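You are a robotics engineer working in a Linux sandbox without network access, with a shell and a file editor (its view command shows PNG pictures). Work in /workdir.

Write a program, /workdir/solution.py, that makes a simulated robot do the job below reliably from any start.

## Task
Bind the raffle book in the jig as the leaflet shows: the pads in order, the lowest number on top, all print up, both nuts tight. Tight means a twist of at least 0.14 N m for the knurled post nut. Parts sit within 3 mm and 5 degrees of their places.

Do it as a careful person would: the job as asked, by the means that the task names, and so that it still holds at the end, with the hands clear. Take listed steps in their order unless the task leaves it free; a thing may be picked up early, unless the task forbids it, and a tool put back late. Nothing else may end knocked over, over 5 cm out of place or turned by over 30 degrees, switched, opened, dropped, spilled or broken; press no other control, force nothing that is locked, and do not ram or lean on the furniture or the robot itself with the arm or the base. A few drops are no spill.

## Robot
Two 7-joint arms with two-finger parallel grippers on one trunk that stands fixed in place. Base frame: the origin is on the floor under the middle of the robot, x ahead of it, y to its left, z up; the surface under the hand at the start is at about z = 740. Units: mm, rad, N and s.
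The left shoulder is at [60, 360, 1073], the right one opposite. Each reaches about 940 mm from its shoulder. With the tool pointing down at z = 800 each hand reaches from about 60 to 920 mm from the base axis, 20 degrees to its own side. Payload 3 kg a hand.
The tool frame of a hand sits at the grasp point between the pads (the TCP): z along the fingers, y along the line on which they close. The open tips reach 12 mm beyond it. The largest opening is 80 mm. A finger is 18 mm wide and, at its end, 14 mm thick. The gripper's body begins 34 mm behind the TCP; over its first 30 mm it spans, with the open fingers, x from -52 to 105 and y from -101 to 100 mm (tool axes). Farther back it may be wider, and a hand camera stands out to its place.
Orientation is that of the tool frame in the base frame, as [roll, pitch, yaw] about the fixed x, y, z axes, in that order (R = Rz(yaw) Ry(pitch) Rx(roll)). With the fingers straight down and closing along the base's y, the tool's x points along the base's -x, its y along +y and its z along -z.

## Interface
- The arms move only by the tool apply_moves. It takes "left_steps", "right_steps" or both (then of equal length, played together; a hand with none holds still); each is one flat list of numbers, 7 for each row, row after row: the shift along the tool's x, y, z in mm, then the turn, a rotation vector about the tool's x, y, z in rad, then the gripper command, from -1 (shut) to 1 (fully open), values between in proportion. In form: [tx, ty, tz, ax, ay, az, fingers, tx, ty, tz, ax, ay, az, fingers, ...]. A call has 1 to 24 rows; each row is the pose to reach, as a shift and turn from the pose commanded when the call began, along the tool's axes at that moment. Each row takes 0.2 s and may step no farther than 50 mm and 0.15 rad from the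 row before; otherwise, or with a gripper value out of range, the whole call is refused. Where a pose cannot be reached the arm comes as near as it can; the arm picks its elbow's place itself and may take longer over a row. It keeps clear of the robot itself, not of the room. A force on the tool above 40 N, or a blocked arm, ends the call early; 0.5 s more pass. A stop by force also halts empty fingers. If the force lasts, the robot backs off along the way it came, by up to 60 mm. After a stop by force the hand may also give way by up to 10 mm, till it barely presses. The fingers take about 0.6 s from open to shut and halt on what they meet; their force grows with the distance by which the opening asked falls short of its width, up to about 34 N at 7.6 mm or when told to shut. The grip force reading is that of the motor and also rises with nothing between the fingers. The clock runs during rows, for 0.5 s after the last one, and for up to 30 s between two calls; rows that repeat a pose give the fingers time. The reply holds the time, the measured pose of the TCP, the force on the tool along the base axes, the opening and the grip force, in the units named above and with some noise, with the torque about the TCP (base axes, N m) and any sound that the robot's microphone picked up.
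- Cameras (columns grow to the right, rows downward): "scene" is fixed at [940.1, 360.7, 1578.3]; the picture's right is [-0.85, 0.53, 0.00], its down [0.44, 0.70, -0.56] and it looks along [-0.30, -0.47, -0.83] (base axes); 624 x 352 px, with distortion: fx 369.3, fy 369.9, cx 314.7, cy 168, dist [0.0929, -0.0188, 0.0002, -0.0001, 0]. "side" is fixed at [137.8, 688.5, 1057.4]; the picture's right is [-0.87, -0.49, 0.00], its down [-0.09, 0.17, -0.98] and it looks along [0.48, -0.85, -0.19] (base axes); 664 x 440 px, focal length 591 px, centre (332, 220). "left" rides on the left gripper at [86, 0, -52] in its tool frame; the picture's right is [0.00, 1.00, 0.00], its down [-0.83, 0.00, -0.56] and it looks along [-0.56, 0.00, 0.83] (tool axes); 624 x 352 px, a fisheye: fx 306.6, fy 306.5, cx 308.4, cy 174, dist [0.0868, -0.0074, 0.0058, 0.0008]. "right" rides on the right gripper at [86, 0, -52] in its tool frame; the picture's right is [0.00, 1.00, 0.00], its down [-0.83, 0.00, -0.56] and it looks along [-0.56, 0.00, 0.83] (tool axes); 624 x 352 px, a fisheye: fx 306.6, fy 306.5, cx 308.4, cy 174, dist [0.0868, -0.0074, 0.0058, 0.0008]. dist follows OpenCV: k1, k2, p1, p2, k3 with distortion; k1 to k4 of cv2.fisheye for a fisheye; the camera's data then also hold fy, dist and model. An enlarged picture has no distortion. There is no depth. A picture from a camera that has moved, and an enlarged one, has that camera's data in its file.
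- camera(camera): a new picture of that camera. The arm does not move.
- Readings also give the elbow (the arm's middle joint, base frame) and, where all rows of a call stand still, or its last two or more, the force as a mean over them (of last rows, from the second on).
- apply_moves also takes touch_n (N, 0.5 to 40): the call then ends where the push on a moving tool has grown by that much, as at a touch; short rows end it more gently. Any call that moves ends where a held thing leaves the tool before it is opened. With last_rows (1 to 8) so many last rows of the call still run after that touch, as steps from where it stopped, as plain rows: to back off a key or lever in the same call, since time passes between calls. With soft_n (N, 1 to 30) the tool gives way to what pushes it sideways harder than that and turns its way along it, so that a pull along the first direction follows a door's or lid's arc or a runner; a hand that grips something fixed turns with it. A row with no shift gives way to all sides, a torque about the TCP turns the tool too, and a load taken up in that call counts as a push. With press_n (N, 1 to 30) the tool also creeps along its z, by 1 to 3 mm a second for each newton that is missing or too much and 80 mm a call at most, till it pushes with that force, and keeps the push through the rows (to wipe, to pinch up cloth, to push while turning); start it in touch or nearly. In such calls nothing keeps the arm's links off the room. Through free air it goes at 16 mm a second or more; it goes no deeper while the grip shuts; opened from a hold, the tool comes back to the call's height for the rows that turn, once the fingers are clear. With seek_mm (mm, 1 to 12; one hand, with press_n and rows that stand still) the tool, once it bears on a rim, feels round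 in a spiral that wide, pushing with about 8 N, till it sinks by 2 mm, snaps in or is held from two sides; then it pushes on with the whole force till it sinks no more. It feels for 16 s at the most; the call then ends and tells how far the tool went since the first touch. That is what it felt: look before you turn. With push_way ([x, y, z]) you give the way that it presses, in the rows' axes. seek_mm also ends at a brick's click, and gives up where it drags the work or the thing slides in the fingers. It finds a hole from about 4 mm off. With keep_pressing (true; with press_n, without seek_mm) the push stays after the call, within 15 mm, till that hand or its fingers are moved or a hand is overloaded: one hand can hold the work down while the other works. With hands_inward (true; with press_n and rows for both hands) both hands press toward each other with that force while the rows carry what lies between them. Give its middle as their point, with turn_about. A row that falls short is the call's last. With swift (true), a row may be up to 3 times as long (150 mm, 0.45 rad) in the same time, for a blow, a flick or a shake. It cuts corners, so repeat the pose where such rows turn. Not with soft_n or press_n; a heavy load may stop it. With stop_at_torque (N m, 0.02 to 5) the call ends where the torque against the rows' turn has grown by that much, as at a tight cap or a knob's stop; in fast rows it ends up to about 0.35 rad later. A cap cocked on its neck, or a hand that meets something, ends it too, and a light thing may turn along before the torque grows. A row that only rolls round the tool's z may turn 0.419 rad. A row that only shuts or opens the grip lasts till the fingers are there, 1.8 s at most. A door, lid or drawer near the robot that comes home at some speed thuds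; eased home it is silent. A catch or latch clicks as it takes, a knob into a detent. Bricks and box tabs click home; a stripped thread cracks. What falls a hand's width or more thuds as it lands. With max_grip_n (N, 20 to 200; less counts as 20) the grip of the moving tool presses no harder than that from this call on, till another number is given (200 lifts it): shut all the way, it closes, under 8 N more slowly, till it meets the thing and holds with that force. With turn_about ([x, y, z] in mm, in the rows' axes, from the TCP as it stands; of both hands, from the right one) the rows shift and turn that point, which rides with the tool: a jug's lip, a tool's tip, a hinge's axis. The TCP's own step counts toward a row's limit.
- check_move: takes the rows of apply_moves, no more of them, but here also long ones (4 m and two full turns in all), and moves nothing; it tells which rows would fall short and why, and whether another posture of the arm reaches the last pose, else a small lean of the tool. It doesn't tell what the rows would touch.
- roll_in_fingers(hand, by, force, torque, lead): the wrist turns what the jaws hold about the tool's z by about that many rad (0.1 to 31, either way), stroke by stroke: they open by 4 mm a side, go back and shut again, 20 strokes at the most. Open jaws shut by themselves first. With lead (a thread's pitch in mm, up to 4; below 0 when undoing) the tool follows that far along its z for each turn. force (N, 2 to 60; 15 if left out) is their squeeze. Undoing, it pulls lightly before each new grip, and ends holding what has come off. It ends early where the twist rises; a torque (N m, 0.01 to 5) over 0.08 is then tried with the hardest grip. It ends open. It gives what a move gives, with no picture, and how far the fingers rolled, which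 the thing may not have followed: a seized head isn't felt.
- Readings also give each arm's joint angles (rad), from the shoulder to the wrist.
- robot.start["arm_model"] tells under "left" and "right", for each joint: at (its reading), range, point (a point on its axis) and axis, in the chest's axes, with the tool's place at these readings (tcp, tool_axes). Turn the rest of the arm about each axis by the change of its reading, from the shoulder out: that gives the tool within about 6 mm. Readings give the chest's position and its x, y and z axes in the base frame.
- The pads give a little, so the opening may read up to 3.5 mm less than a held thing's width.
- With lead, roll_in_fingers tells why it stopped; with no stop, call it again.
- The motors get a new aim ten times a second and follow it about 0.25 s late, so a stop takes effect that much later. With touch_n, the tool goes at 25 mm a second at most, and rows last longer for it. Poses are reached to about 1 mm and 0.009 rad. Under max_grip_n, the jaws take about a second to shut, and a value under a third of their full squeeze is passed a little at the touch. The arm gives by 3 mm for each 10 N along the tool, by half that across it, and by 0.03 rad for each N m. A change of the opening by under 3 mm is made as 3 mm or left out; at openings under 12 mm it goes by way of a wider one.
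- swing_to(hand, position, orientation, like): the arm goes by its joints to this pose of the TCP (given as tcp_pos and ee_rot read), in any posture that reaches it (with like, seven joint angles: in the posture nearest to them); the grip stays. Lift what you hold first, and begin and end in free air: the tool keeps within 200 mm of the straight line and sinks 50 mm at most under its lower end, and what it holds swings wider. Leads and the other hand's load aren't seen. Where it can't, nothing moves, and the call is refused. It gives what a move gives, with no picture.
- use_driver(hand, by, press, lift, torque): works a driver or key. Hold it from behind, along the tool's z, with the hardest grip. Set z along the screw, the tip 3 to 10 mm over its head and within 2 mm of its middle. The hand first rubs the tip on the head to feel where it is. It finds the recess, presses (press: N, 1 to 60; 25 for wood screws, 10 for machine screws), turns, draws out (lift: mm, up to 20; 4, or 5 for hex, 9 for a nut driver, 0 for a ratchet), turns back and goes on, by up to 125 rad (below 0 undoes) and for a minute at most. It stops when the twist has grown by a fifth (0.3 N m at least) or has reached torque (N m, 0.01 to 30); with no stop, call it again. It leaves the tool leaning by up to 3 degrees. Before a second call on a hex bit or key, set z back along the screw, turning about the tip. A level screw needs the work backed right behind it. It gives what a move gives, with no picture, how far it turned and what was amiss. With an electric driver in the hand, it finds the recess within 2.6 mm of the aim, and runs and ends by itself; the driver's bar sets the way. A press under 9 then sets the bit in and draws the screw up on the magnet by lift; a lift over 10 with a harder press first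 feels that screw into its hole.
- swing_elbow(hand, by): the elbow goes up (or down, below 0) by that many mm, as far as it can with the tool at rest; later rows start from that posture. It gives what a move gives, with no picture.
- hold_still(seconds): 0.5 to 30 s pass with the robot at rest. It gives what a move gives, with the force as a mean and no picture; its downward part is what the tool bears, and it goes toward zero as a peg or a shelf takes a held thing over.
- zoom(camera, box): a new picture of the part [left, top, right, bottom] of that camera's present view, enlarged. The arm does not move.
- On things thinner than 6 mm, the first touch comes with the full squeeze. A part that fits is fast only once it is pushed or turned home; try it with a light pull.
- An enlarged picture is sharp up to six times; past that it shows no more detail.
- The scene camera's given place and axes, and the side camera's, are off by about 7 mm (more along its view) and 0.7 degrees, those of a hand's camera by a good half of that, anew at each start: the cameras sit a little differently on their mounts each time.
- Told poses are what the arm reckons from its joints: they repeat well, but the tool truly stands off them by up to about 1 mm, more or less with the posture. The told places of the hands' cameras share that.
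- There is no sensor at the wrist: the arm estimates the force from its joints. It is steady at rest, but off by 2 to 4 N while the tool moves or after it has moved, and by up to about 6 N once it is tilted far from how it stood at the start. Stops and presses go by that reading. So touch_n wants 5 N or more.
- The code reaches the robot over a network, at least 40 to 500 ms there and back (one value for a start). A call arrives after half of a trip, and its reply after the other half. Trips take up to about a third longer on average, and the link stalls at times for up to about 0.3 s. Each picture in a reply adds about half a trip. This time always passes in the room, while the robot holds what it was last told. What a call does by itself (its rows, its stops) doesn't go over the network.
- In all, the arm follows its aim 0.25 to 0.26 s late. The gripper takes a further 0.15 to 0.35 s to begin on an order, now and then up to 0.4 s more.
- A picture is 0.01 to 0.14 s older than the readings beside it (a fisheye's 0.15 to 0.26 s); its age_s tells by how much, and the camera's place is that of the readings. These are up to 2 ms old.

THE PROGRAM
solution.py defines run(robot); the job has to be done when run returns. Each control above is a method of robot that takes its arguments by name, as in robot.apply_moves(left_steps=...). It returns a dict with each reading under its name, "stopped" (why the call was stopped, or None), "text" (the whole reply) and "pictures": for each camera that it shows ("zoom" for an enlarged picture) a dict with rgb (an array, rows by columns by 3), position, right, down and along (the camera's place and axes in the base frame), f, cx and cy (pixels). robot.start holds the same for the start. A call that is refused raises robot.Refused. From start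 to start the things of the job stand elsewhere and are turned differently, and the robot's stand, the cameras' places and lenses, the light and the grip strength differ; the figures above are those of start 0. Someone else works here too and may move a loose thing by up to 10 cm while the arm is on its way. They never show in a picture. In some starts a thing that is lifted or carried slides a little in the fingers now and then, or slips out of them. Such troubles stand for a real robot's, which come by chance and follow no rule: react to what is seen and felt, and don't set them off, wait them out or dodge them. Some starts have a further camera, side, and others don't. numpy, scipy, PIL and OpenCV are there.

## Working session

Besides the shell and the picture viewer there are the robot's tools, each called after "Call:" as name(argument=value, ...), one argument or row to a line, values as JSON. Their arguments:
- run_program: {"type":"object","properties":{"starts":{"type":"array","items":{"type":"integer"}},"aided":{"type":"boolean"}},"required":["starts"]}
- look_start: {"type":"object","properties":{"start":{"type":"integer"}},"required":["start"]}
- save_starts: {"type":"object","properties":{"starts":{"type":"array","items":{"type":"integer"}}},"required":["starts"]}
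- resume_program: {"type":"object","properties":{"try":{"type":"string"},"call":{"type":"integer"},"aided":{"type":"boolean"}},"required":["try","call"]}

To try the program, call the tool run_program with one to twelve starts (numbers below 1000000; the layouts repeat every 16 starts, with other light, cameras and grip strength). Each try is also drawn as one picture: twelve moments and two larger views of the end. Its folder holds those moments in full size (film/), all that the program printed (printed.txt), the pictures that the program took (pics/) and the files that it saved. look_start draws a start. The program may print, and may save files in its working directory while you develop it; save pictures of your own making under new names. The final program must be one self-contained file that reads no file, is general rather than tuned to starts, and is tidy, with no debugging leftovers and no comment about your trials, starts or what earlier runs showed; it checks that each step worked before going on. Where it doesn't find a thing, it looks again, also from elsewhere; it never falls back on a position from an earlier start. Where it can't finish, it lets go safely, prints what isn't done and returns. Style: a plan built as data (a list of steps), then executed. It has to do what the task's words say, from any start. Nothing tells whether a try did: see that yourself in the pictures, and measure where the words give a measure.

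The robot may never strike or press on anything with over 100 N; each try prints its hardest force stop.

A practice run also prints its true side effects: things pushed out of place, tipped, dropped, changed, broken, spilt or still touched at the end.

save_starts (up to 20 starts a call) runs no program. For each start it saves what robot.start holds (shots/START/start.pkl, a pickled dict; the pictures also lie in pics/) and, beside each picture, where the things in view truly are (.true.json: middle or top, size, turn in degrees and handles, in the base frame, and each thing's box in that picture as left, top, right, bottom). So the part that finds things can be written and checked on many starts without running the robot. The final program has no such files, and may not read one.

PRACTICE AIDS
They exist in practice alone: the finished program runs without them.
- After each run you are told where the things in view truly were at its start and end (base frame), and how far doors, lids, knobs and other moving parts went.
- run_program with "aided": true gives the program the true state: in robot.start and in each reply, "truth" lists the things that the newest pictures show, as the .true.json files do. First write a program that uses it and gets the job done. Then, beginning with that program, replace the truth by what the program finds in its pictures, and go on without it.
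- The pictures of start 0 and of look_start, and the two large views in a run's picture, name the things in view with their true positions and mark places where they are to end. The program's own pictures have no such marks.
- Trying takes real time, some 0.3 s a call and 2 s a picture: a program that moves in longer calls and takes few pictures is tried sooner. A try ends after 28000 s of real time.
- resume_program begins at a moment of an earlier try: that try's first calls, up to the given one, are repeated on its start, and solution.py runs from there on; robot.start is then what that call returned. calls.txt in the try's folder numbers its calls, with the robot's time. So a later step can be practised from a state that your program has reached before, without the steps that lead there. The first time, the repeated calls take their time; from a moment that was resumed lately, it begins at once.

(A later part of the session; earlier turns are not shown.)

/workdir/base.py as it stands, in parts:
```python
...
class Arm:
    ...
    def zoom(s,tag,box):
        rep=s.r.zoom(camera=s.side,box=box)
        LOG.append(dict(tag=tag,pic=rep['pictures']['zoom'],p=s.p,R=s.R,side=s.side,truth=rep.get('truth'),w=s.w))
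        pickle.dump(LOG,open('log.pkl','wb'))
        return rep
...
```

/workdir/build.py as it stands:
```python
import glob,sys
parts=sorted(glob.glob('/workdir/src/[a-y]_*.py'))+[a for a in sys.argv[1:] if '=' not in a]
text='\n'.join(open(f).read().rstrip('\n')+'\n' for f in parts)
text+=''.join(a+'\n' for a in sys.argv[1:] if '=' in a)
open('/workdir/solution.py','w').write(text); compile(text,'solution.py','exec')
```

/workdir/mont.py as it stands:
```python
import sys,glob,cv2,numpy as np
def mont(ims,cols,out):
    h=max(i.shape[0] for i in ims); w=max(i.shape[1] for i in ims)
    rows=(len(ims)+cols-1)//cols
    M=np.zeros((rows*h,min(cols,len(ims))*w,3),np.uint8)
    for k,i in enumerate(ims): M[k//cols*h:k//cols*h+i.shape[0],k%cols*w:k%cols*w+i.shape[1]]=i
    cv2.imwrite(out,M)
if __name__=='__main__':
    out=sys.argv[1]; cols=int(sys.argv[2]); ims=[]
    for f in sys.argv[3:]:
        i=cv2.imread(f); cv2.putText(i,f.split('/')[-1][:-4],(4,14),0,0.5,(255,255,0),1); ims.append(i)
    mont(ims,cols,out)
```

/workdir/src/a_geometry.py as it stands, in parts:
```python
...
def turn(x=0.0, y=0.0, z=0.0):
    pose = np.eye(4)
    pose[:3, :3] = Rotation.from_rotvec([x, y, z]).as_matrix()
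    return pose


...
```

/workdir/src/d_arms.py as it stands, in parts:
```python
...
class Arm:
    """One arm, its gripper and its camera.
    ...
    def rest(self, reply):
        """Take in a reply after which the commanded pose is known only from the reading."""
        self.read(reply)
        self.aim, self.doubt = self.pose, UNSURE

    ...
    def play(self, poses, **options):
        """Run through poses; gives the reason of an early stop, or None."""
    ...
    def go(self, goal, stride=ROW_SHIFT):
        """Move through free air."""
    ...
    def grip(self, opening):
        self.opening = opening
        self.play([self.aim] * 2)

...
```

Call:
resume_program(
  try="013_start1",
  call=455,
  aided=true,
)

```text
start 1: the program ran to its end; ended at 991 s after 22 calls; force stops 0; side effects: none; picture: runs/014_start1/film.png
truly, at the start (base frame, mm): back board with posts middle [456.0, 78.0, 785.0], turned 33.0 degrees; orange ticket pad middle [600.0, -406.0, 756.0], turned -81.0 degrees; blue ticket pad middle [695.0, 154.0, 756.0], turned -93.0 degrees; green ticket pad middle [514.0, -417.0, 756.0], turned -82.0 degrees; pink ticket pad middle [608.0, 156.0, 756.0], turned -90.0 degrees; yellow ticket pad middle [687.0, -395.0, 756.0], turned -85.0 degrees; white ticket pad middle [782.0, 152.0, 756.0], turned -90.0 degrees; lettered cover board middle [773.0, -385.0, 754.0], turned -83.0 degrees; clamp strip middle [743.0, -149.0, 754.0], turned -80.0 degrees; knurled post nut middle [730.0, -45.0, 746.0], turned -29.0 degrees; knurled post nut middle [488.0, -126.0, 746.0], turned -44.0 degrees; strip rest middle [743.0, -149.0, 746.0], turned -80.0 degrees; pad rest middle [651.0, 155.0, 746.0], turned -91.0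 degrees; pad rest middle [643.0, -401.0, 746.0], turned -83.0 degrees; leaflet middle [974.0, -120.0, 873.0], turned -90.0 degrees
truly, at the end (base frame, mm): back board with posts middle [605.0, -121.0, 789.0], turned -90.0 degrees; orange ticket pad middle [605.0, -121.0, 760.0], turned -90.0 degrees; blue ticket pad middle [605.0, -121.0, 768.0], turned -90.0 degrees; green ticket pad middle [605.0, -120.0, 776.0], turned -90.0 degrees; pink ticket pad middle [605.0, -120.0, 784.0], turned -90.0 degrees; yellow ticket pad middle [605.0, -120.0, 792.0], turned -90.0 degrees; white ticket pad middle [605.0, -121.0, 800.0], turned -90.0 degrees; lettered cover board middle [605.0, -120.0, 805.0], turned -90.0 degrees; clamp strip middle [623.0, -121.0, 810.0], turned -90.0 degrees; knurled post nut middle [623.0, -71.0, 818.0], turned -108.0 degrees; knurled post nut middle [488.0, -126.0, 746.0], turned -44.0 degrees; strip rest middle [744.0, -148.0, 746.0], turned -80.0 degrees; pad rest middle [651.0, 155.0, 746.0], turned -91.0 degrees; pad rest middle [643.0, -401.0, 746.0], turned -83.0 degrees; leaflet middle [974.0, -120.0, 873.0], turned -90.0 degrees
start [623.1 -71.  826.2] tw -1.83 [ 0.8  0.4 -0.1] 30.3 [([623.0, -71.0, 818.0], 41.0, 0)]   
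0.08 [623.  -70.9 826.2] tw -1.86 [ 1.9  1.3 -0.3] 30.9 [([623.0, -71.0, 818.0], 33.0, 0)] fingers rolled: 0.035 | strokes: 2 | stopped: the twist at the wrist rose to the torque asked for 820.1 [-0.2, 0.2, 0.01]
0.11 [622.9 -70.9 826.2] tw -1.94 [1.5 0.4 0.8] 30.9 [([623.0, -71.0, 818.0], 28.0, 0)] fingers rolled: 0.035 | strokes: 2 | stopped: the twist at the wrist rose to the torque asked for 831.5 [0.05, 0.36, 0.15]
0.14 [622.8 -71.5 826.2] tw -2.04 [1.2 1.2 0.3] 30.9 [([622.0, -71.0, 818.0], 22.0, 0)] fingers rolled: 0.035 | strokes: 2 | stopped: the twist at the wrist rose to the torque asked for 842.9 [-0.13, 0.3, 0.02]
0.2 [623.  -71.9 825.9] tw -2.21 [1.9 0.3 0.5] 30.9 [([622.0, -71.0, 818.0], -31.0, 0)] fingers rolled: 0.96 | strokes: 2 | stopped: the twist at the wrist rose to the torque asked for 858.9 [-0.17, 0.25, 0.15]
0.25 [622.2 -71.7 826.1] tw -0.42 [ 1.4  1.4 -0.6] 30.9 [([623.0, -71.0, 818.0], -108.0, 0)] fingers rolled: 0.942 | strokes: 3 | stopped: the twist at the wrist rose to the torque asked for 881.9 [-0.14, 0.38, -0.05]
0.3 [621.9 -71.2 826.9] tw -1.26 [1.4 0.5 0.1] 30.3 [([623.0, -71.0, 818.0], -108.0, 0)] fingers rolled: 3.997 | strokes: 3 901.9 [-0.07, 0.32, -0.1]
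0.4 [621.8 -70.7 826.9] tw -2.09 [ 1.  -0.6  0.7] 30.6 [([622.0, -71.0, 818.0], -108.0, 0)] fingers rolled: 3.997 | strokes: 3 920.2 [0.03, 0.34, -0.04]
0.5 [622.9 -70.6 827.1] tw -2.92 [ 3.   0.5 -0.5] 31.6 [([623.0, -71.0, 818.0], -108.0, 0)] fingers rolled: 3.997 | strokes: 2 939.2 [-0.13, 0.46, 0.01]
0.7 [622.5 -71.1 827.6] tw -0.63 [ 1.4 -0.1  0.5] 32.0 [([623.0, -71.0, 818.0], -108.0, 0)] fingers rolled: 3.997 | strokes: 4 973.1 [-0.34, 0.09, -0.09]
1.0 [621.8 -70.7 827.4] tw -1.46 [2.2 0.5 0.5] 32.3 [([623.0, -71.0, 818.0], -108.0, 0)] fingers rolled: 3.997 | strokes: 3 991.3 [0.04, 0.27, 0.23]
```

```bash
cd /workdir && ls runs/ && tail -n 22 runs/013_start1/calls.txt | cut -c1-200 && cat runs/013_start1/printed.txt | cut -c1-260 | tail -n 30 && cat exp/nut1.py | tail -n 40
```

```text
002_start0
003_start0
004_start0
005_start0
006_start0
010_start1
010_start5
010_start6
011_start1
012_start1
013_start1
014_start1
454 807.7 s roll_in_fingers
455 807.7 s zoom
456 834.1 s roll_in_fingers
457 834.2 s zoom
458 845.6 s roll_in_fingers
459 845.6 s zoom
460 847.0 s apply_moves
461 848.2 s apply_moves
462 848.3 s zoom
463 849.5 s apply_moves
464 849.6 s zoom
465 851.2 s hold_still
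466 851.3 s zoom
467 852.5 s apply_moves
468 852.6 s zoom
469 854.2 s hold_still
470 854.3 s zoom
471 855.7 s apply_moves
472 857.2 s hold_still
473 857.3 s zoom
474 858.3 s apply_moves
475 858.4 s zoom
above [623.  -71.3 841.7] tw -0.21 [0.  0.6 0.3] 19.0 [([623.0, -70.0, 834.0], -9.0, 0)]   
2.5025786700921233
felt [622.7 -71.6 830.5] tw -0.21 [-1.4  0.8  1.4] 19.0 [([623.0, -70.0, 823.0], -9.0, 0)]   
roll [623.1 -71.  828. ] tw -3.02 [1.6 1.5 0.5] 30.9 [([623.0, -71.0, 821.0], 12.0, 0)] fingers rolled: 18.5 | strokes: 7 728.3 [-0.04, 0.26, -0.06]
{'stopped': None, 't': 728.3, 'fingers rolled': 18.5, 'strokes': 7, 'pictures': {}}
roll [623.4 -71.2 826. ] tw -1.83 [ 0.8  0.5 -0.1] 30.3 [([623.0, -71.0, 818.0], 41.0, 0)] fingers rolled: 17.645 | strokes: 8 807.7 [0.01, 0.12, -0.01]
{'stopped': None, 't': 807.7, 'fingers rolled': 17.645, 'strokes': 8, 'pictures': {}}
roll [623.2 -71.4 825.8] tw -0.86 [1.9 0.2 0. ] 30.9 [([623.0, -71.0, 818.0], -89.0, 0)] fingers rolled: 2.985 | strokes: 3 | stopped: the twist at the wrist rose to the torque asked for 834.1 [0.02, 0.22, 0.04]
{'stopped': 'the twist at the wrist rose to the torque asked for', 't': 834.1, 'fingers rolled': 2.985, 'strokes': 3, 'pictures': {}}
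again [622.9 -71.  825.8] tw -0.95 [0.1 1.6 0.2] 30.9 [([623.0, -71.0, 818.0], -95.0, 0)] fingers rolled: 0.035 | strokes: 2 | stopped: the twist at the wrist rose to the torque asked for 845.6 [-0.21, 0.09, -0.02]
the twist at the wrist rose to the torque asked for
gripped [622.9 -71.  825.8] tw -0.95 [0.4 1.4 0. ] 19.0 [([623.0, -71.0, 818.0], -95.0, 0)]   
twist [623.1 -71.1 825.9] tw -1.0 [0.1 2.  0.3] 19.0 [([623.0, -71.0, 818.0], -97.0, 0)] stopped in row 4 (right hand): the torque grew by the amount asked; the commanded pose is now the measured one 849.5 [-0.32, 0.17, -0.01]
still [623.1 -71.1 825.9] tw -1.0 [0.1 2.  0.3] 19.0 [([623.0, -71.0, 818.0], -97.0, 0)]  851.2 [-0.29, 0.16, -0.02]
twist [623.1 -71.1 825.8] tw -1.03 [0.3 2.2 0.3] 19.0 [([623.0, -71.0, 818.0], -98.0, 0)] stopped in row 3 (right hand): the torque grew by the amount asked; the commanded pose is now the measured one 852.5 [-0.46, 0.07, 0.01]
still [623.1 -71.1 825.8] tw -1.03 [0.3 2.2 0.3] 19.0 [([623.0, -71.0, 818.0], -98.0, 0)]  854.2 [-0.43, 0.07, 0.0]
open [623.1 -71.1 825.8] tw -1.03 [0.3 2.  0.3] 35.0 [([623.0, -71.0, 818.0], -98.0, 0)]  857.2 [-0.43, 0.06, -0.02]
up [622.8 -71.3 866. ] tw -1.03 [ 1.2  1.3 -0.2] 35.0 [([623.0, -71.0, 818.0], -98.0, 0)]   
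import pickle
np.set_printoptions(precision=2,suppress=True,linewidth=220)
def extra(rep): return ' | '.join(l for l in rep['text'].split('\n') if not l.startswith(('t:','left_','right_','chest','right joints','left joints')))
def run(robot):
    class P: pass
    p=P(); p.start={**pickle.load(open('/workdir/shots/0/start.pkl','rb')),**{k:v for k,v in robot.hold_still(seconds=0.5).items() if k!='pictures'}}
    p.apply_moves=robot.apply_moves; p.zoom=robot.zoom
    a=Arm(p,'right'); a.opening=0
    def st(tag,rep=None):
        r=robot.zoom(camera='right',box=[200,150,420,352])
        print(tag,place(a.pose),'tw',round(a.twist(a.pose),2),a.force,a.width,[(t['centre'],t['yaw'],t['tilt']) for t in r['truth'] if 'nut' in t['name'] and t['centre'][2]>800],extra(rep) if rep else '',rep['t'] if rep else '', rep['right_ft_torque'] if rep else '')
    T=shift(0.1,-0.95,0)@a.pose; z0=place(T)[2]-840.78
    at=lambda z: raised(T,z+z0-place(T)[2])
    a.go(at(829)); st('above')
    print(a.feel(at(815),0.8)); st('felt')
    for i in range(3):
        rep=robot.roll_in_fingers(hand='right',by=31,lead=0.8,torque=0.2); a.rest(rep); st('roll',rep); print({k:v for k,v in rep.items() if not k.startswith(('left','right','chest','text','truth'))})
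        if rep['stopped']: break
    rep=robot.roll_in_fingers(hand='right',by=1,lead=0.8,torque=0.2); a.rest(rep); st('again',rep); print(rep['stopped'])
    a.opening=35; a.grip(35); a.grip(0); st('gripped')
    for i in range(2):
        g=a.aim@turn(z=0.4); rep=robot.apply_moves(right_steps=[float(v) for k in range(1,13) for v in (0,0,0,0,0,0.02*k,-1)],stop_at_torque=0.2); a.rest(rep); st('twist',rep)
        rep=robot.hold_still(seconds=1); st('still',rep)
    a.grip(35);rep=robot.hold_still(seconds=1); st('open',rep); a.go(raised(a.aim,40)); st('up')
```

```bash
cd /workdir && cat exp/dev.py && cat lg.py && cat show.py && cat devlib.py
```

```text
# ---- dev hooks
import os,pickle,time,traceback,json
np.set_printoptions(precision=2,suppress=True,linewidth=220)
RESUME=None
STOP_AFTER=None
_LOG=open('log.txt','w',buffering=1); _S=dict(t=0,n=0,calls=0,truth={},view=0,depth=0)
def log(*a): print(f"[{_S['calls']:3d} t{_S['t']:6.1f}]"+'  '*_S['depth'],*a,file=_LOG)
def ps(T): return f"{place(T)} yaw {math.degrees(heading(T)):.2f} n {T[:2,2]*57.3}"
class Spy:
    def __init__(s,r): s.r=r; s.start=r.start; s.Refused=r.Refused
    def __getattr__(s,name):
        f=getattr(s.r,name)
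        def g(**k):
            rep=f(**k); _S['calls']+=1; _S['t']=rep.get('t',_S['t'])
            if rep.get('truth'): _S['truth']=rep['truth']
            if name not in('zoom','camera'):
                side=k.get('hand') or ('left' if 'left_steps' in k else 'right')
                opt={a:b for a,b in k.items() if not a.endswith('_steps')}
                ex=' | '.join(l for l in rep['text'].split('\n') if not l.startswith(('t:','left_','right_','chest','right joints','left joints')))
                log(' .',name[:4],side[0],len(k.get(side+'_steps',[]))//7,opt or '',rep[side+'_tcp_pos'],'F',rep[side+'_contact_force'],'w',rep[side+'_width'],ex[:400], *(['T',rep[side+'_ft_torque']] if opt else []))
            return rep
        return g
def _wrap(cls,name,show=lambda a,r:''):
    f=getattr(cls,name)
    def g(self,*a,**k):
        log(name,*[x.name if isinstance(x,Thing) else x.side if isinstance(x,Arm) else x.title if isinstance(x,Step) else '' for x in a]); _S['depth']+=1; t=time.process_time()
        try: r=f(self,*a,**k)
        except Trouble as e: log('TROUBLE',e); raise
        finally: _S['depth']-=1
        s=show(a,r)
        if s: log('=>',name,s,f'cpu {time.process_time()-t:.1f}')
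        return r
    setattr(cls,name,g)
def _pose(a,r): return 'None' if r is None else ps(r)
_wrap(Binder,'calibrate',lambda a,r:f"{r} {ps(a[0].jig)} seat {place(a[0].lens.seat)} {rotvec(a[0].lens.seat)*1000}")
for _n in ('find','aim_point','free_spot'): _wrap(Binder,_n,_pose)
_wrap(Binder,'in_hand',lambda a,r:f"{place(r)} lean {np.degrees(lean_of(r))} yaw {math.degrees(heading(r@DOWN)):.2f}")
_wrap(Binder,'choose_grasp',lambda a,r:f"{r[0].side} {place(r[1].hold)} lean {np.degrees(lean_of(r[1].hold))} yaw {math.degrees(heading(r[1].hold@DOWN)):.0f} cost {r[1].cost:.1f} open {r[1].opening}")
_wrap(Binder,'is_mounted',lambda a,r:str(r))
for _n in ('take','set_aside','lay_in','thread','screw_on','recover','attempt'): _wrap(Binder,_n)
_look=Arm.look
def look(self,points):
    v=_look(self,points); _S['view']+=1; v.number=_S['view']
    with open('views.pkl','ab') as f: pickle.dump(dict(number=v.number,call=_S['calls'],side=self.side,told=v.told,tool=v.tool,opening=v.opening,focal=v.focal,centre=v.centre,seat=self.lens.seat,table=self.lens.table,truth=_S['truth'],
        jpg=cv2.imencode('.jpg',v.rgb.round().astype(np.uint8)[:,:,::-1],[cv2.IMWRITE_JPEG_QUALITY,97,cv2.IMWRITE_JPEG_SAMPLING_FACTOR,cv2.IMWRITE_JPEG_SAMPLING_FACTOR_444])[1]),f)
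    return v
Arm.look=look
_fit=fit
def fit(edges,views,guess,*a,**k):
    r=_fit(edges,views,guess,*a,**k); _S['n']+=1
    log(f"fit#{_S['n']} v{views[-1].number} {edges[0].colour}",ps(r.pose),{n:round(s,2) for n,s in r.support.items()})
    with open('fits.pkl','ab') as f: pickle.dump(dict(n=_S['n'],views=[v.number for v in views],edges=[(type(e).__name__,e.__dict__) for e in edges],guess=guess,pose=r.pose,args=a,kw=k,support=r.support),f)
    return r
_carry_out=Binder.carry_out
def carry_out(self,step):
    i=len(self.done)
    if STOP_AFTER is not None and i>STOP_AFTER: return False
    st=dict(table=self.table,jig=self.jig,leaflet=self.leaflet,last_seen=self.last_seen,ground=self.ground.heights.astype(np.float16),calls=_S['calls'],
            arms=[dict(seat=a.lens.seat,table=a.lens.table,jig=a.jig,opening=a.opening) for a in self.arms])
    pickle.dump(st,open(f'state{i}.pkl','wb')); log('==== STEP',i,step.title,'leaflet',self.leaflet,'table',self.table)
    r=_carry_out(self,step)
    for t in _S['truth'] or []:
        if step.thing.name.split()[0] in t['name']: log('truth',t)
    return r
Binder.carry_out=carry_out
_run=run
def run(robot):
    spy=Spy(robot)
    if RESUME:
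        st=pickle.load(open(f'/workdir/runs/{RESUME[0]}/state{RESUME[1]}.pkl','rb'))
        spy.start={**pickle.load(open('/workdir/shots/0/start.pkl','rb')),**{k:v for k,v in robot.start.items() if k!='pictures'}}
        if 'left_tcp_pos' not in robot.start: spy.start.update({k:v for k,v in robot.hold_still(seconds=0.5).items() if k!='pictures'})
        def survey(self):
            self.table,self.jig,self.leaflet,self.last_seen=st['table'],st['jig'],st['leaflet'],st['last_seen']; self.ground.heights=st['ground'].astype(float)
            for a,s in zip(self.arms,st['arms']): a.lens.seat,a.lens.table,a.jig,a.opening=s['seat'],s['table'],s['jig'],s['opening']
        Binder.survey=survey
        inner=Binder.carry_out
        def skip(self,step):
            if len(self.done)<RESUME[1]: self.done.append(step); return True
            return inner(self,step)
        Binder.carry_out=skip
    try: _run(spy)
    except BaseException: log(traceback.format_exc()); print(traceback.format_exc()[-600:])
import sys,re
# lg.py run level from to : level 0 headlines, 1 +fits, 2 +guarded moves, 3 all
run=sys.argv[1]; lev=int(sys.argv[2]); lo=int(sys.argv[3]) if len(sys.argv)>3 else 0; hi=int(sys.argv[4]) if len(sys.argv)>4 else 99999
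for l in open(f'/workdir/runs/{run}/log.txt'):
    m=re.match(r'\[ *(\d+) t *([\d.]+)\] *(.*)',l)
    if not m: print(l.rstrip()); continue
    n=int(m[1]); s=m[3].strip()
    if not lo<=n<=hi: continue
    s=re.sub(r'\((left|right) hand\): the force on the tool changed by as much as was asked.*?(T \[|$)',r'TOUCH \2',s); s=s.replace('; the commanded pose is now the measured one','').replace("{'touch_n': 6.0}",'~')
    s=re.sub(r' +',' ',s).replace('[ ','[').replace("'",''); s=re.sub(r' cpu [\d.]+','',s); s=re.sub(r'(?<=\]) T \[.*\]$','',s) if '~' in s else s
    if s.startswith('. '): k=3 if re.search(r'w [\d.]+ *$',s) and '~' not in s and '{' not in s else (2 if 'stopped' not in s and 'sound' not in s.lower() else 1)
    elif s.startswith('fit#'): k=1
    elif s.startswith(('====','TROUBLE','=> choose','=> is_m','=> free','=> calib','truth')): k=0
    elif s.startswith('=>'): k=1
    else: k=3 if s.startswith(('find','in_hand','aim_point','choose','is_mounted','free_spot','attempt')) else 1
    if '~' in s: s=re.sub(r' T \[.*\]$','',s)
    if k<=lev: print(n,s[:230])
from devlib import *
import sys
R=Run(sys.argv[1]); size=int(sys.argv[2]); ims=[]
for a in sys.argv[3:]:
    if a[0]=='v': im=draw(R.view(int(a[1:])),[]); cv2.putText(im,a,(5,20),0,.6,(0,255,255),2)
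    else: im=R.show(int(a))
    ims.append(cv2.resize(im,(size,size),interpolation=cv2.INTER_AREA))
mont(ims,min(len(ims),max(1,1900//size)),'v/a.png')
import glob,pickle,time
exec(''.join(open(f).read() for f in sorted(glob.glob('/workdir/src/[a-y]_*.py'))))
np.set_printoptions(precision=2,suppress=True,linewidth=220)
from mont import mont
def draw(view,items,k=1):
    im=cv2.resize(np.clip(view.rgb,0,255).astype(np.uint8)[:,:,::-1],None,fx=k,fy=k,interpolation=cv2.INTER_CUBIC).copy()
    for edges,pose,col in items:
        eye=carried(inverse(pose),place(view.camera))
        for e in edges:
            t=e.trace(eye)
            for u in view.pixels(carried(pose,t[:,0])):
                if abs(u).max()<5000: cv2.circle(im,tuple(((u+.5)*k*16-8).round().astype(int).tolist()),14,col,-1,cv2.LINE_AA,4)
    return im
def ps(T): return f"{place(T)} yaw {math.degrees(heading(T)):.2f} n {T[:2,2]*57.3}"
def views_of(path,side,lens=None):
    lens=lens or Lens(); out={}
    for l in pickle.load(open(path,'rb')):
        if l['side']!=side: continue
        v=View.__new__(View); v.__dict__.update(l); v.rgb=v.rgb.astype(np.float32); v.lens=lens
        if lens.table is None: lens.table=table_tone(v.rgb)
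        out[l['tag']]=v
    return out
def stream(path):
    with open(path,'rb') as f:
        while True:
            try: yield pickle.load(f)
            except EOFError: return
class Run:
    def __init__(s,name):
        s.raw={d['number']:d for d in stream(f'/workdir/runs/{name}/views.pkl')}; s.fits={d['n']:d for d in stream(f'/workdir/runs/{name}/fits.pkl')}
    def view(s,n):
        d=s.raw[n]; v=View.__new__(View); v.__dict__.update({k:d[k] for k in ('told','tool','opening','focal','centre','number','side','truth')})
        v.rgb=cv2.imdecode(d['jpg'],1)[:,:,::-1].astype(np.float32); v.lens=Lens(); v.lens.seat=d['seat'].copy(); v.lens.table=d['table']; return v
    def edges(s,n): return [globals()[t](**k) for t,k in s.fits[n]['edges']]
    def show(s,n,k=1):
        f=s.fits[n]; im=draw(s.view(f['views'][-1]),[(s.edges(n),f['pose'],(255,255,0))],k); cv2.putText(im,f"#{n} v{f['views'][-1]}",(5,20),0,.6,(0,255,255),2); return im
def crop(v,p,mm,size=400,items=()):
    c=v.pixels(np.array([p]))[0]; r=mm*v.focal/carried(inverse(v.camera),p)[2]; k=size/2/r
    w=View.__new__(View); w.__dict__.update(v.__dict__); w.focal=v.focal*k; w.centre=(v.centre-c)*k+size/2
    w.rgb=cv2.warpAffine(v.rgb,np.array([[k,0,size/2-k*c[0]],[0,k,size/2-k*c[1]]]),(size,size),flags=cv2.INTER_CUBIC)
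    return draw(w,items)
```

```bash
cd /workdir && cat > exp/nut3.py <<'EOF'
import pickle
np.set_printoptions(precision=2,suppress=True,linewidth=220)
def run(robot):
    class P: pass
    p=P(); p.start={**pickle.load(open('/workdir/shots/0/start.pkl','rb')),**{k:v for k,v in robot.hold_still(seconds=0.5).items() if k!='pictures'}}
    p.apply_moves=robot.apply_moves; p.zoom=robot.zoom
    a=Arm(p,'right'); a.opening=31
    def yaw():
        r=robot.zoom(camera='right',box=[280,250,340,300])
        return [(t['centre'][2],t['yaw']) for t in r['truth'] if 'nut' in t['name'] and t['centre'][2]>800]
    def twist(q,step,n,g):
        t0=a.twist(a.pose)
        rep=robot.apply_moves(right_steps=[float(v) for k in range(1,n+1) for v in (0,0,0,0,0,step*k,g)],stop_at_torque=q); a.rest(rep)
        return (q,step,round(a.twist(a.pose)-t0,2),'STOP' if rep['stopped'] else '-',rep['right_ft_torque'][2])
    a.go(a.aim@turn(z=-1.5)); a.go(a.aim@turn(z=-1.5))
    g=2*31/80-1
    for q in (0.03,0.06,0.1,0.14):
        print('air',twist(q,0.02,12,g),twist(q,-0.02,12,g),twist(q,0.08,6,g),twist(q,-0.08,6,g))
    print('tw',a.twist(a.pose),yaw())
    a.grip(0)
    for q in (0.03,0.06,0.09,0.12,0.15,0.18,0.21,0.24,0.27):
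        for i in range(5):
            if a.twist(a.pose)<-2.4:
                a.grip(31); a.go(a.aim@turn(z=-1.5)); a.go(a.aim@turn(z=-1.5)); a.grip(0)
            r=twist(q,0.03,24,-1); print(r,yaw())
            if r[3]=='STOP': break
        else: break
EOF
python build.py exp/nut3.py
```

```text
(no output)
```

Call:
resume_program(
  try="013_start1",
  call=455,
  aided=true,
)

```text
start 1: the program ran to its end; ended at 884 s after 41 calls; force stops 0; side effects: raffle nut is still touched; picture: runs/015_start1/film.png
truly, at the start (base frame, mm): back board with posts middle [456.0, 78.0, 785.0], turned 33.0 degrees; orange ticket pad middle [600.0, -406.0, 756.0], turned -81.0 degrees; blue ticket pad middle [695.0, 154.0, 756.0], turned -93.0 degrees; green ticket pad middle [514.0, -417.0, 756.0], turned -82.0 degrees; pink ticket pad middle [608.0, 156.0, 756.0], turned -90.0 degrees; yellow ticket pad middle [687.0, -395.0, 756.0], turned -85.0 degrees; white ticket pad middle [782.0, 152.0, 756.0], turned -90.0 degrees; lettered cover board middle [773.0, -385.0, 754.0], turned -83.0 degrees; clamp strip middle [743.0, -149.0, 754.0], turned -80.0 degrees; knurled post nut middle [730.0, -45.0, 746.0], turned -29.0 degrees; knurled post nut middle [488.0, -126.0, 746.0], turned -44.0 degrees; strip rest middle [743.0, -149.0, 746.0], turned -80.0 degrees; pad rest middle [651.0, 155.0, 746.0], turned -91.0 degrees; pad rest middle [643.0, -401.0, 746.0], turned -83.0 degrees; leaflet middle [974.0, -120.0, 873.0], turned -90.0 degrees
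truly, at the end (base frame, mm): back board with posts middle [605.0, -121.0, 789.0], turned -90.0 degrees; orange ticket pad middle [605.0, -121.0, 760.0], turned -90.0 degrees; blue ticket pad middle [605.0, -121.0, 768.0], turned -90.0 degrees; green ticket pad middle [605.0, -120.0, 776.0], turned -90.0 degrees; pink ticket pad middle [605.0, -120.0, 784.0], turned -90.0 degrees; yellow ticket pad middle [605.0, -120.0, 792.0], turned -90.0 degrees; white ticket pad middle [605.0, -121.0, 800.0], turned -90.0 degrees; lettered cover board middle [605.0, -120.0, 805.0], turned -90.0 degrees; clamp strip middle [622.0, -121.0, 810.0], turned -90.0 degrees; knurled post nut middle [623.0, -71.0, 818.0], turned -108.0 degrees; knurled post nut middle [488.0, -126.0, 746.0], turned -44.0 degrees; strip rest middle [744.0, -148.0, 746.0], turned -80.0 degrees; pad rest middle [651.0, 155.0, 746.0], turned -91.0 degrees; pad rest middle [643.0, -401.0, 746.0], turned -83.0 degrees; leaflet middle [974.0, -120.0, 873.0], turned -90.0 degrees
air (0.03, 0.02, -0.02, 'STOP', -0.18) (0.03, -0.02, 0.24, '-', -0.02) (0.03, 0.08, -0.1, 'STOP', -0.32) (0.03, -0.08, 0.48, '-', 0.11)
air (0.06, 0.02, -0.03, 'STOP', -0.04) (0.06, -0.02, 0.06, 'STOP', -0.02) (0.06, 0.08, -0.14, 'STOP', -0.03) (0.06, -0.08, 0.24, 'STOP', 0.17)
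air (0.1, 0.02, -0.24, '-', 0.17) (0.1, -0.02, 0.21, 'STOP', 0.04) (0.1, 0.08, -0.04, 'STOP', -0.19) (0.1, -0.08, 0.48, '-', -0.12)
air (0.14, 0.02, -0.07, 'STOP', -0.05) (0.14, -0.02, 0.24, '-', 0.13) (0.14, 0.08, -0.48, '-', -0.01) (0.14, -0.08, 0.49, '-', -0.11)
tw 2.48915562507462 [(818.0, 41.0)]
(0.03, 0.03, -0.02, 'STOP', -0.01) [(818.0, 42.0)]
(0.06, 0.03, -0.02, 'STOP', 0.03) [(818.0, 43.0)]
(0.09, 0.03, -0.68, 'STOP', -0.03) [(818.0, 17.0)]
(0.12, 0.03, -0.02, 'STOP', -0.04) [(818.0, 16.0)]
(0.15, 0.03, -0.48, 'STOP', 0.02) [(818.0, -11.0)]
(0.18, 0.03, -0.39, 'STOP', -0.06) [(818.0, -33.0)]
(0.21, 0.03, -0.07, 'STOP', 0.05) [(818.0, -37.0)]
(0.24, 0.03, -0.05, 'STOP', 0.14) [(818.0, -41.0)]
(0.27, 0.03, -0.71, '-', 0.12) [(818.0, -81.0)]
(0.27, 0.03, -0.5, 'STOP', 0.13) [(818.0, -108.0)]
```

```bash
cd /workdir && cat > exp/nut4.py <<'EOF'
import pickle
np.set_printoptions(precision=2,suppress=True,linewidth=220)
def run(robot):
    class P: pass
    p=P(); p.start={**pickle.load(open('/workdir/shots/0/start.pkl','rb')),**{k:v for k,v in robot.hold_still(seconds=0.5).items() if k!='pictures'}}
    p.apply_moves=robot.apply_moves; p.zoom=robot.zoom
    a=Arm(p,'right'); a.opening=31
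    def yaw():
        r=robot.zoom(camera='right',box=[280,250,340,300])
        return [(t['centre'][2],t['yaw']) for t in r['truth'] if 'nut' in t['name'] and t['centre'][2]>800]
    def T(s=1.0):
        r=robot.hold_still(seconds=s); return r['right_ft_torque'][2]
    a.go(a.aim@turn(z=-1.5)); a.go(a.aim@turn(z=-1.5)); a.go(a.aim@turn(z=-1.0))
    for by in (0.6,0.6,0.5,0.3,0.15,0.1,0.1,0.1,0.1,0.1,0.1,0.2,0.3,0.5):
        a.grip(0); t0=T()
        n=max(2,int(by/0.05)); g=a.aim
        a.play([g@turn(z=by*k/n) for k in range(1,n+1)])
        t1=T(0.5); t2=T(1); y=yaw(); r=robot.hold_still(seconds=0.5)
        a.grip(31); t3=T()
        print(by,y,t0,t1,t2,t3,'diff',round(t2-t3,3),r['right_grasp_force'],r['right_width'],r['right_contact_force'])
    print(r['text'])
EOF
python build.py exp/nut4.py
```

```text
(no output)
```

Call:
resume_program(
  try="013_start1",
  call=455,
  aided=true,
)

```text
start 1: the program ran to its end; ended at 974 s after 130 calls; force stops 0; side effects: none; picture: runs/016_start1/film.png
truly, at the start (base frame, mm): back board with posts middle [456.0, 78.0, 785.0], turned 33.0 degrees; orange ticket pad middle [600.0, -406.0, 756.0], turned -81.0 degrees; blue ticket pad middle [695.0, 154.0, 756.0], turned -93.0 degrees; green ticket pad middle [514.0, -417.0, 756.0], turned -82.0 degrees; pink ticket pad middle [608.0, 156.0, 756.0], turned -90.0 degrees; yellow ticket pad middle [687.0, -395.0, 756.0], turned -85.0 degrees; white ticket pad middle [782.0, 152.0, 756.0], turned -90.0 degrees; lettered cover board middle [773.0, -385.0, 754.0], turned -83.0 degrees; clamp strip middle [743.0, -149.0, 754.0], turned -80.0 degrees; knurled post nut middle [730.0, -45.0, 746.0], turned -29.0 degrees; knurled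 post nut middle [488.0, -126.0, 746.0], turned -44.0 degrees; strip rest middle [743.0, -149.0, 746.0], turned -80.0 degrees; pad rest middle [651.0, 155.0, 746.0], turned -91.0 degrees; pad rest middle [643.0, -401.0, 746.0], turned -83.0 degrees; leaflet middle [974.0, -120.0, 873.0], turned -90.0 degrees
truly, at the end (base frame, mm): back board with posts middle [605.0, -121.0, 789.0], turned -90.0 degrees; orange ticket pad middle [605.0, -121.0, 760.0], turned -90.0 degrees; blue ticket pad middle [605.0, -121.0, 768.0], turned -90.0 degrees; green ticket pad middle [605.0, -120.0, 776.0], turned -90.0 degrees; pink ticket pad middle [605.0, -121.0, 784.0], turned -90.0 degrees; yellow ticket pad middle [605.0, -120.0, 792.0], turned -90.0 degrees; white ticket pad middle [605.0, -121.0, 800.0], turned -90.0 degrees; lettered cover board middle [605.0, -120.0, 806.0], turned -90.0 degrees; clamp strip middle [622.0, -121.0, 810.0], turned -90.0 degrees; knurled post nut middle [623.0, -71.0, 818.0], turned -108.0 degrees; knurled post nut middle [488.0, -126.0, 746.0], turned -44.0 degrees; strip rest middle [744.0, -148.0, 746.0], turned -80.0 degrees; pad rest middle [651.0, 155.0, 746.0], turned -91.0 degrees; pad rest middle [643.0, -401.0, 746.0], turned -83.0 degrees; leaflet middle [974.0, -120.0, 873.0], turned -90.0 degrees
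0.6 [(818.0, 7.0)] -0.1 -0.07 -0.09 -0.14 diff 0.05 21.3 19.0 [0.1, -0.4, 0.7]
0.6 [(818.0, -27.0)] -0.12 0.01 0.01 -0.03 diff 0.04 20.5 19.0 [-1.2, 0.7, 0.1]
0.5 [(818.0, -56.0)] -0.02 0.03 0.01 -0.13 diff 0.14 21.6 19.0 [-0.4, 0.0, 0.7]
0.3 [(818.0, -73.0)] -0.1 -0.01 -0.03 -0.09 diff 0.06 21.4 19.0 [-0.3, 0.1, 0.6]
0.15 [(818.0, -82.0)] -0.06 -0.02 -0.05 -0.03 diff -0.02 21.1 19.0 [1.9, 0.8, 1.2]
0.1 [(818.0, -88.0)] 0.0 -0.11 -0.14 -0.08 diff -0.06 20.7 19.0 [0.5, 1.3, 0.3]
0.1 [(818.0, -93.0)] -0.08 0.05 0.02 -0.03 diff 0.05 21.3 19.0 [1.4, -0.2, 1.1]
0.1 [(818.0, -99.0)] -0.02 0.14 0.11 0.09 diff 0.02 21.0 19.0 [2.0, 0.0, -0.3]
0.1 [(818.0, -105.0)] 0.14 0.21 0.19 0.16 diff 0.03 20.3 19.0 [1.7, 1.4, -0.5]
0.1 [(818.0, -108.0)] 0.17 0.34 0.33 0.2 diff 0.13 20.9 19.4 [1.8, 1.9, 0.7]
0.1 [(818.0, -108.0)] 0.26 0.08 0.09 0.02 diff 0.07 21.3 20.1 [1.9, 0.7, 0.4]
0.2 [(818.0, -108.0)] 0.05 -0.11 -0.11 -0.17 diff 0.06 21.5 20.4 [1.5, 1.9, 0.8]
0.3 [(818.0, -108.0)] -0.18 -0.01 0.0 0.03 diff -0.03 21.4 19.4 [1.8, 0.8, 0.0]
0.5 [(818.0, -108.0)] 0.0 0.07 0.07 0.04 diff 0.03 21.1 20.4 [1.4, 1.0, 0.5]
t: 971.1
left_tcp_pos: [480.1, 479.6, 1020.4]
left_ee_rot: [3.141, 0.002, 3.138]
left_contact_force: [0.7, -1.7, -1.5]
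left_mean force: [0.69, -1.73, -1.57]
left_ft_torque: [0.27, -0.09, -0.04]
left_width: 79.9
left_grasp_force: 0.1
left_joint angles: [-0.958, -0.34, 0.667, 2.499, 0.262, 0.929, -0.483]
left_elbow: [75.9, 294.1, 1393.0]
right_tcp_pos: [623.2, -71.1, 825.6]
right_ee_rot: [3.126, -0.014, 2.829]
right_contact_force: [1.4, 1.0, 0.5]
right_mean force: [1.41, 0.83, 0.43]
right_ft_torque: [-0.29, 0.17, 0.06]
right_width: 20.4
right_grasp_force: 21.1
right_joint angles: [0.463, 0.599, 0.007, 1.89, 0.03, 0.651, 0.759]
right_elbow: [280.1, -249.1, 1288.0]
chest position: [0.1, 0.0, 1073.2]
chest axes: [[1.0, 0.0, 0.0], [0.0, 1.0, 0.0], [0.0, 0.0, 1.0]]
```

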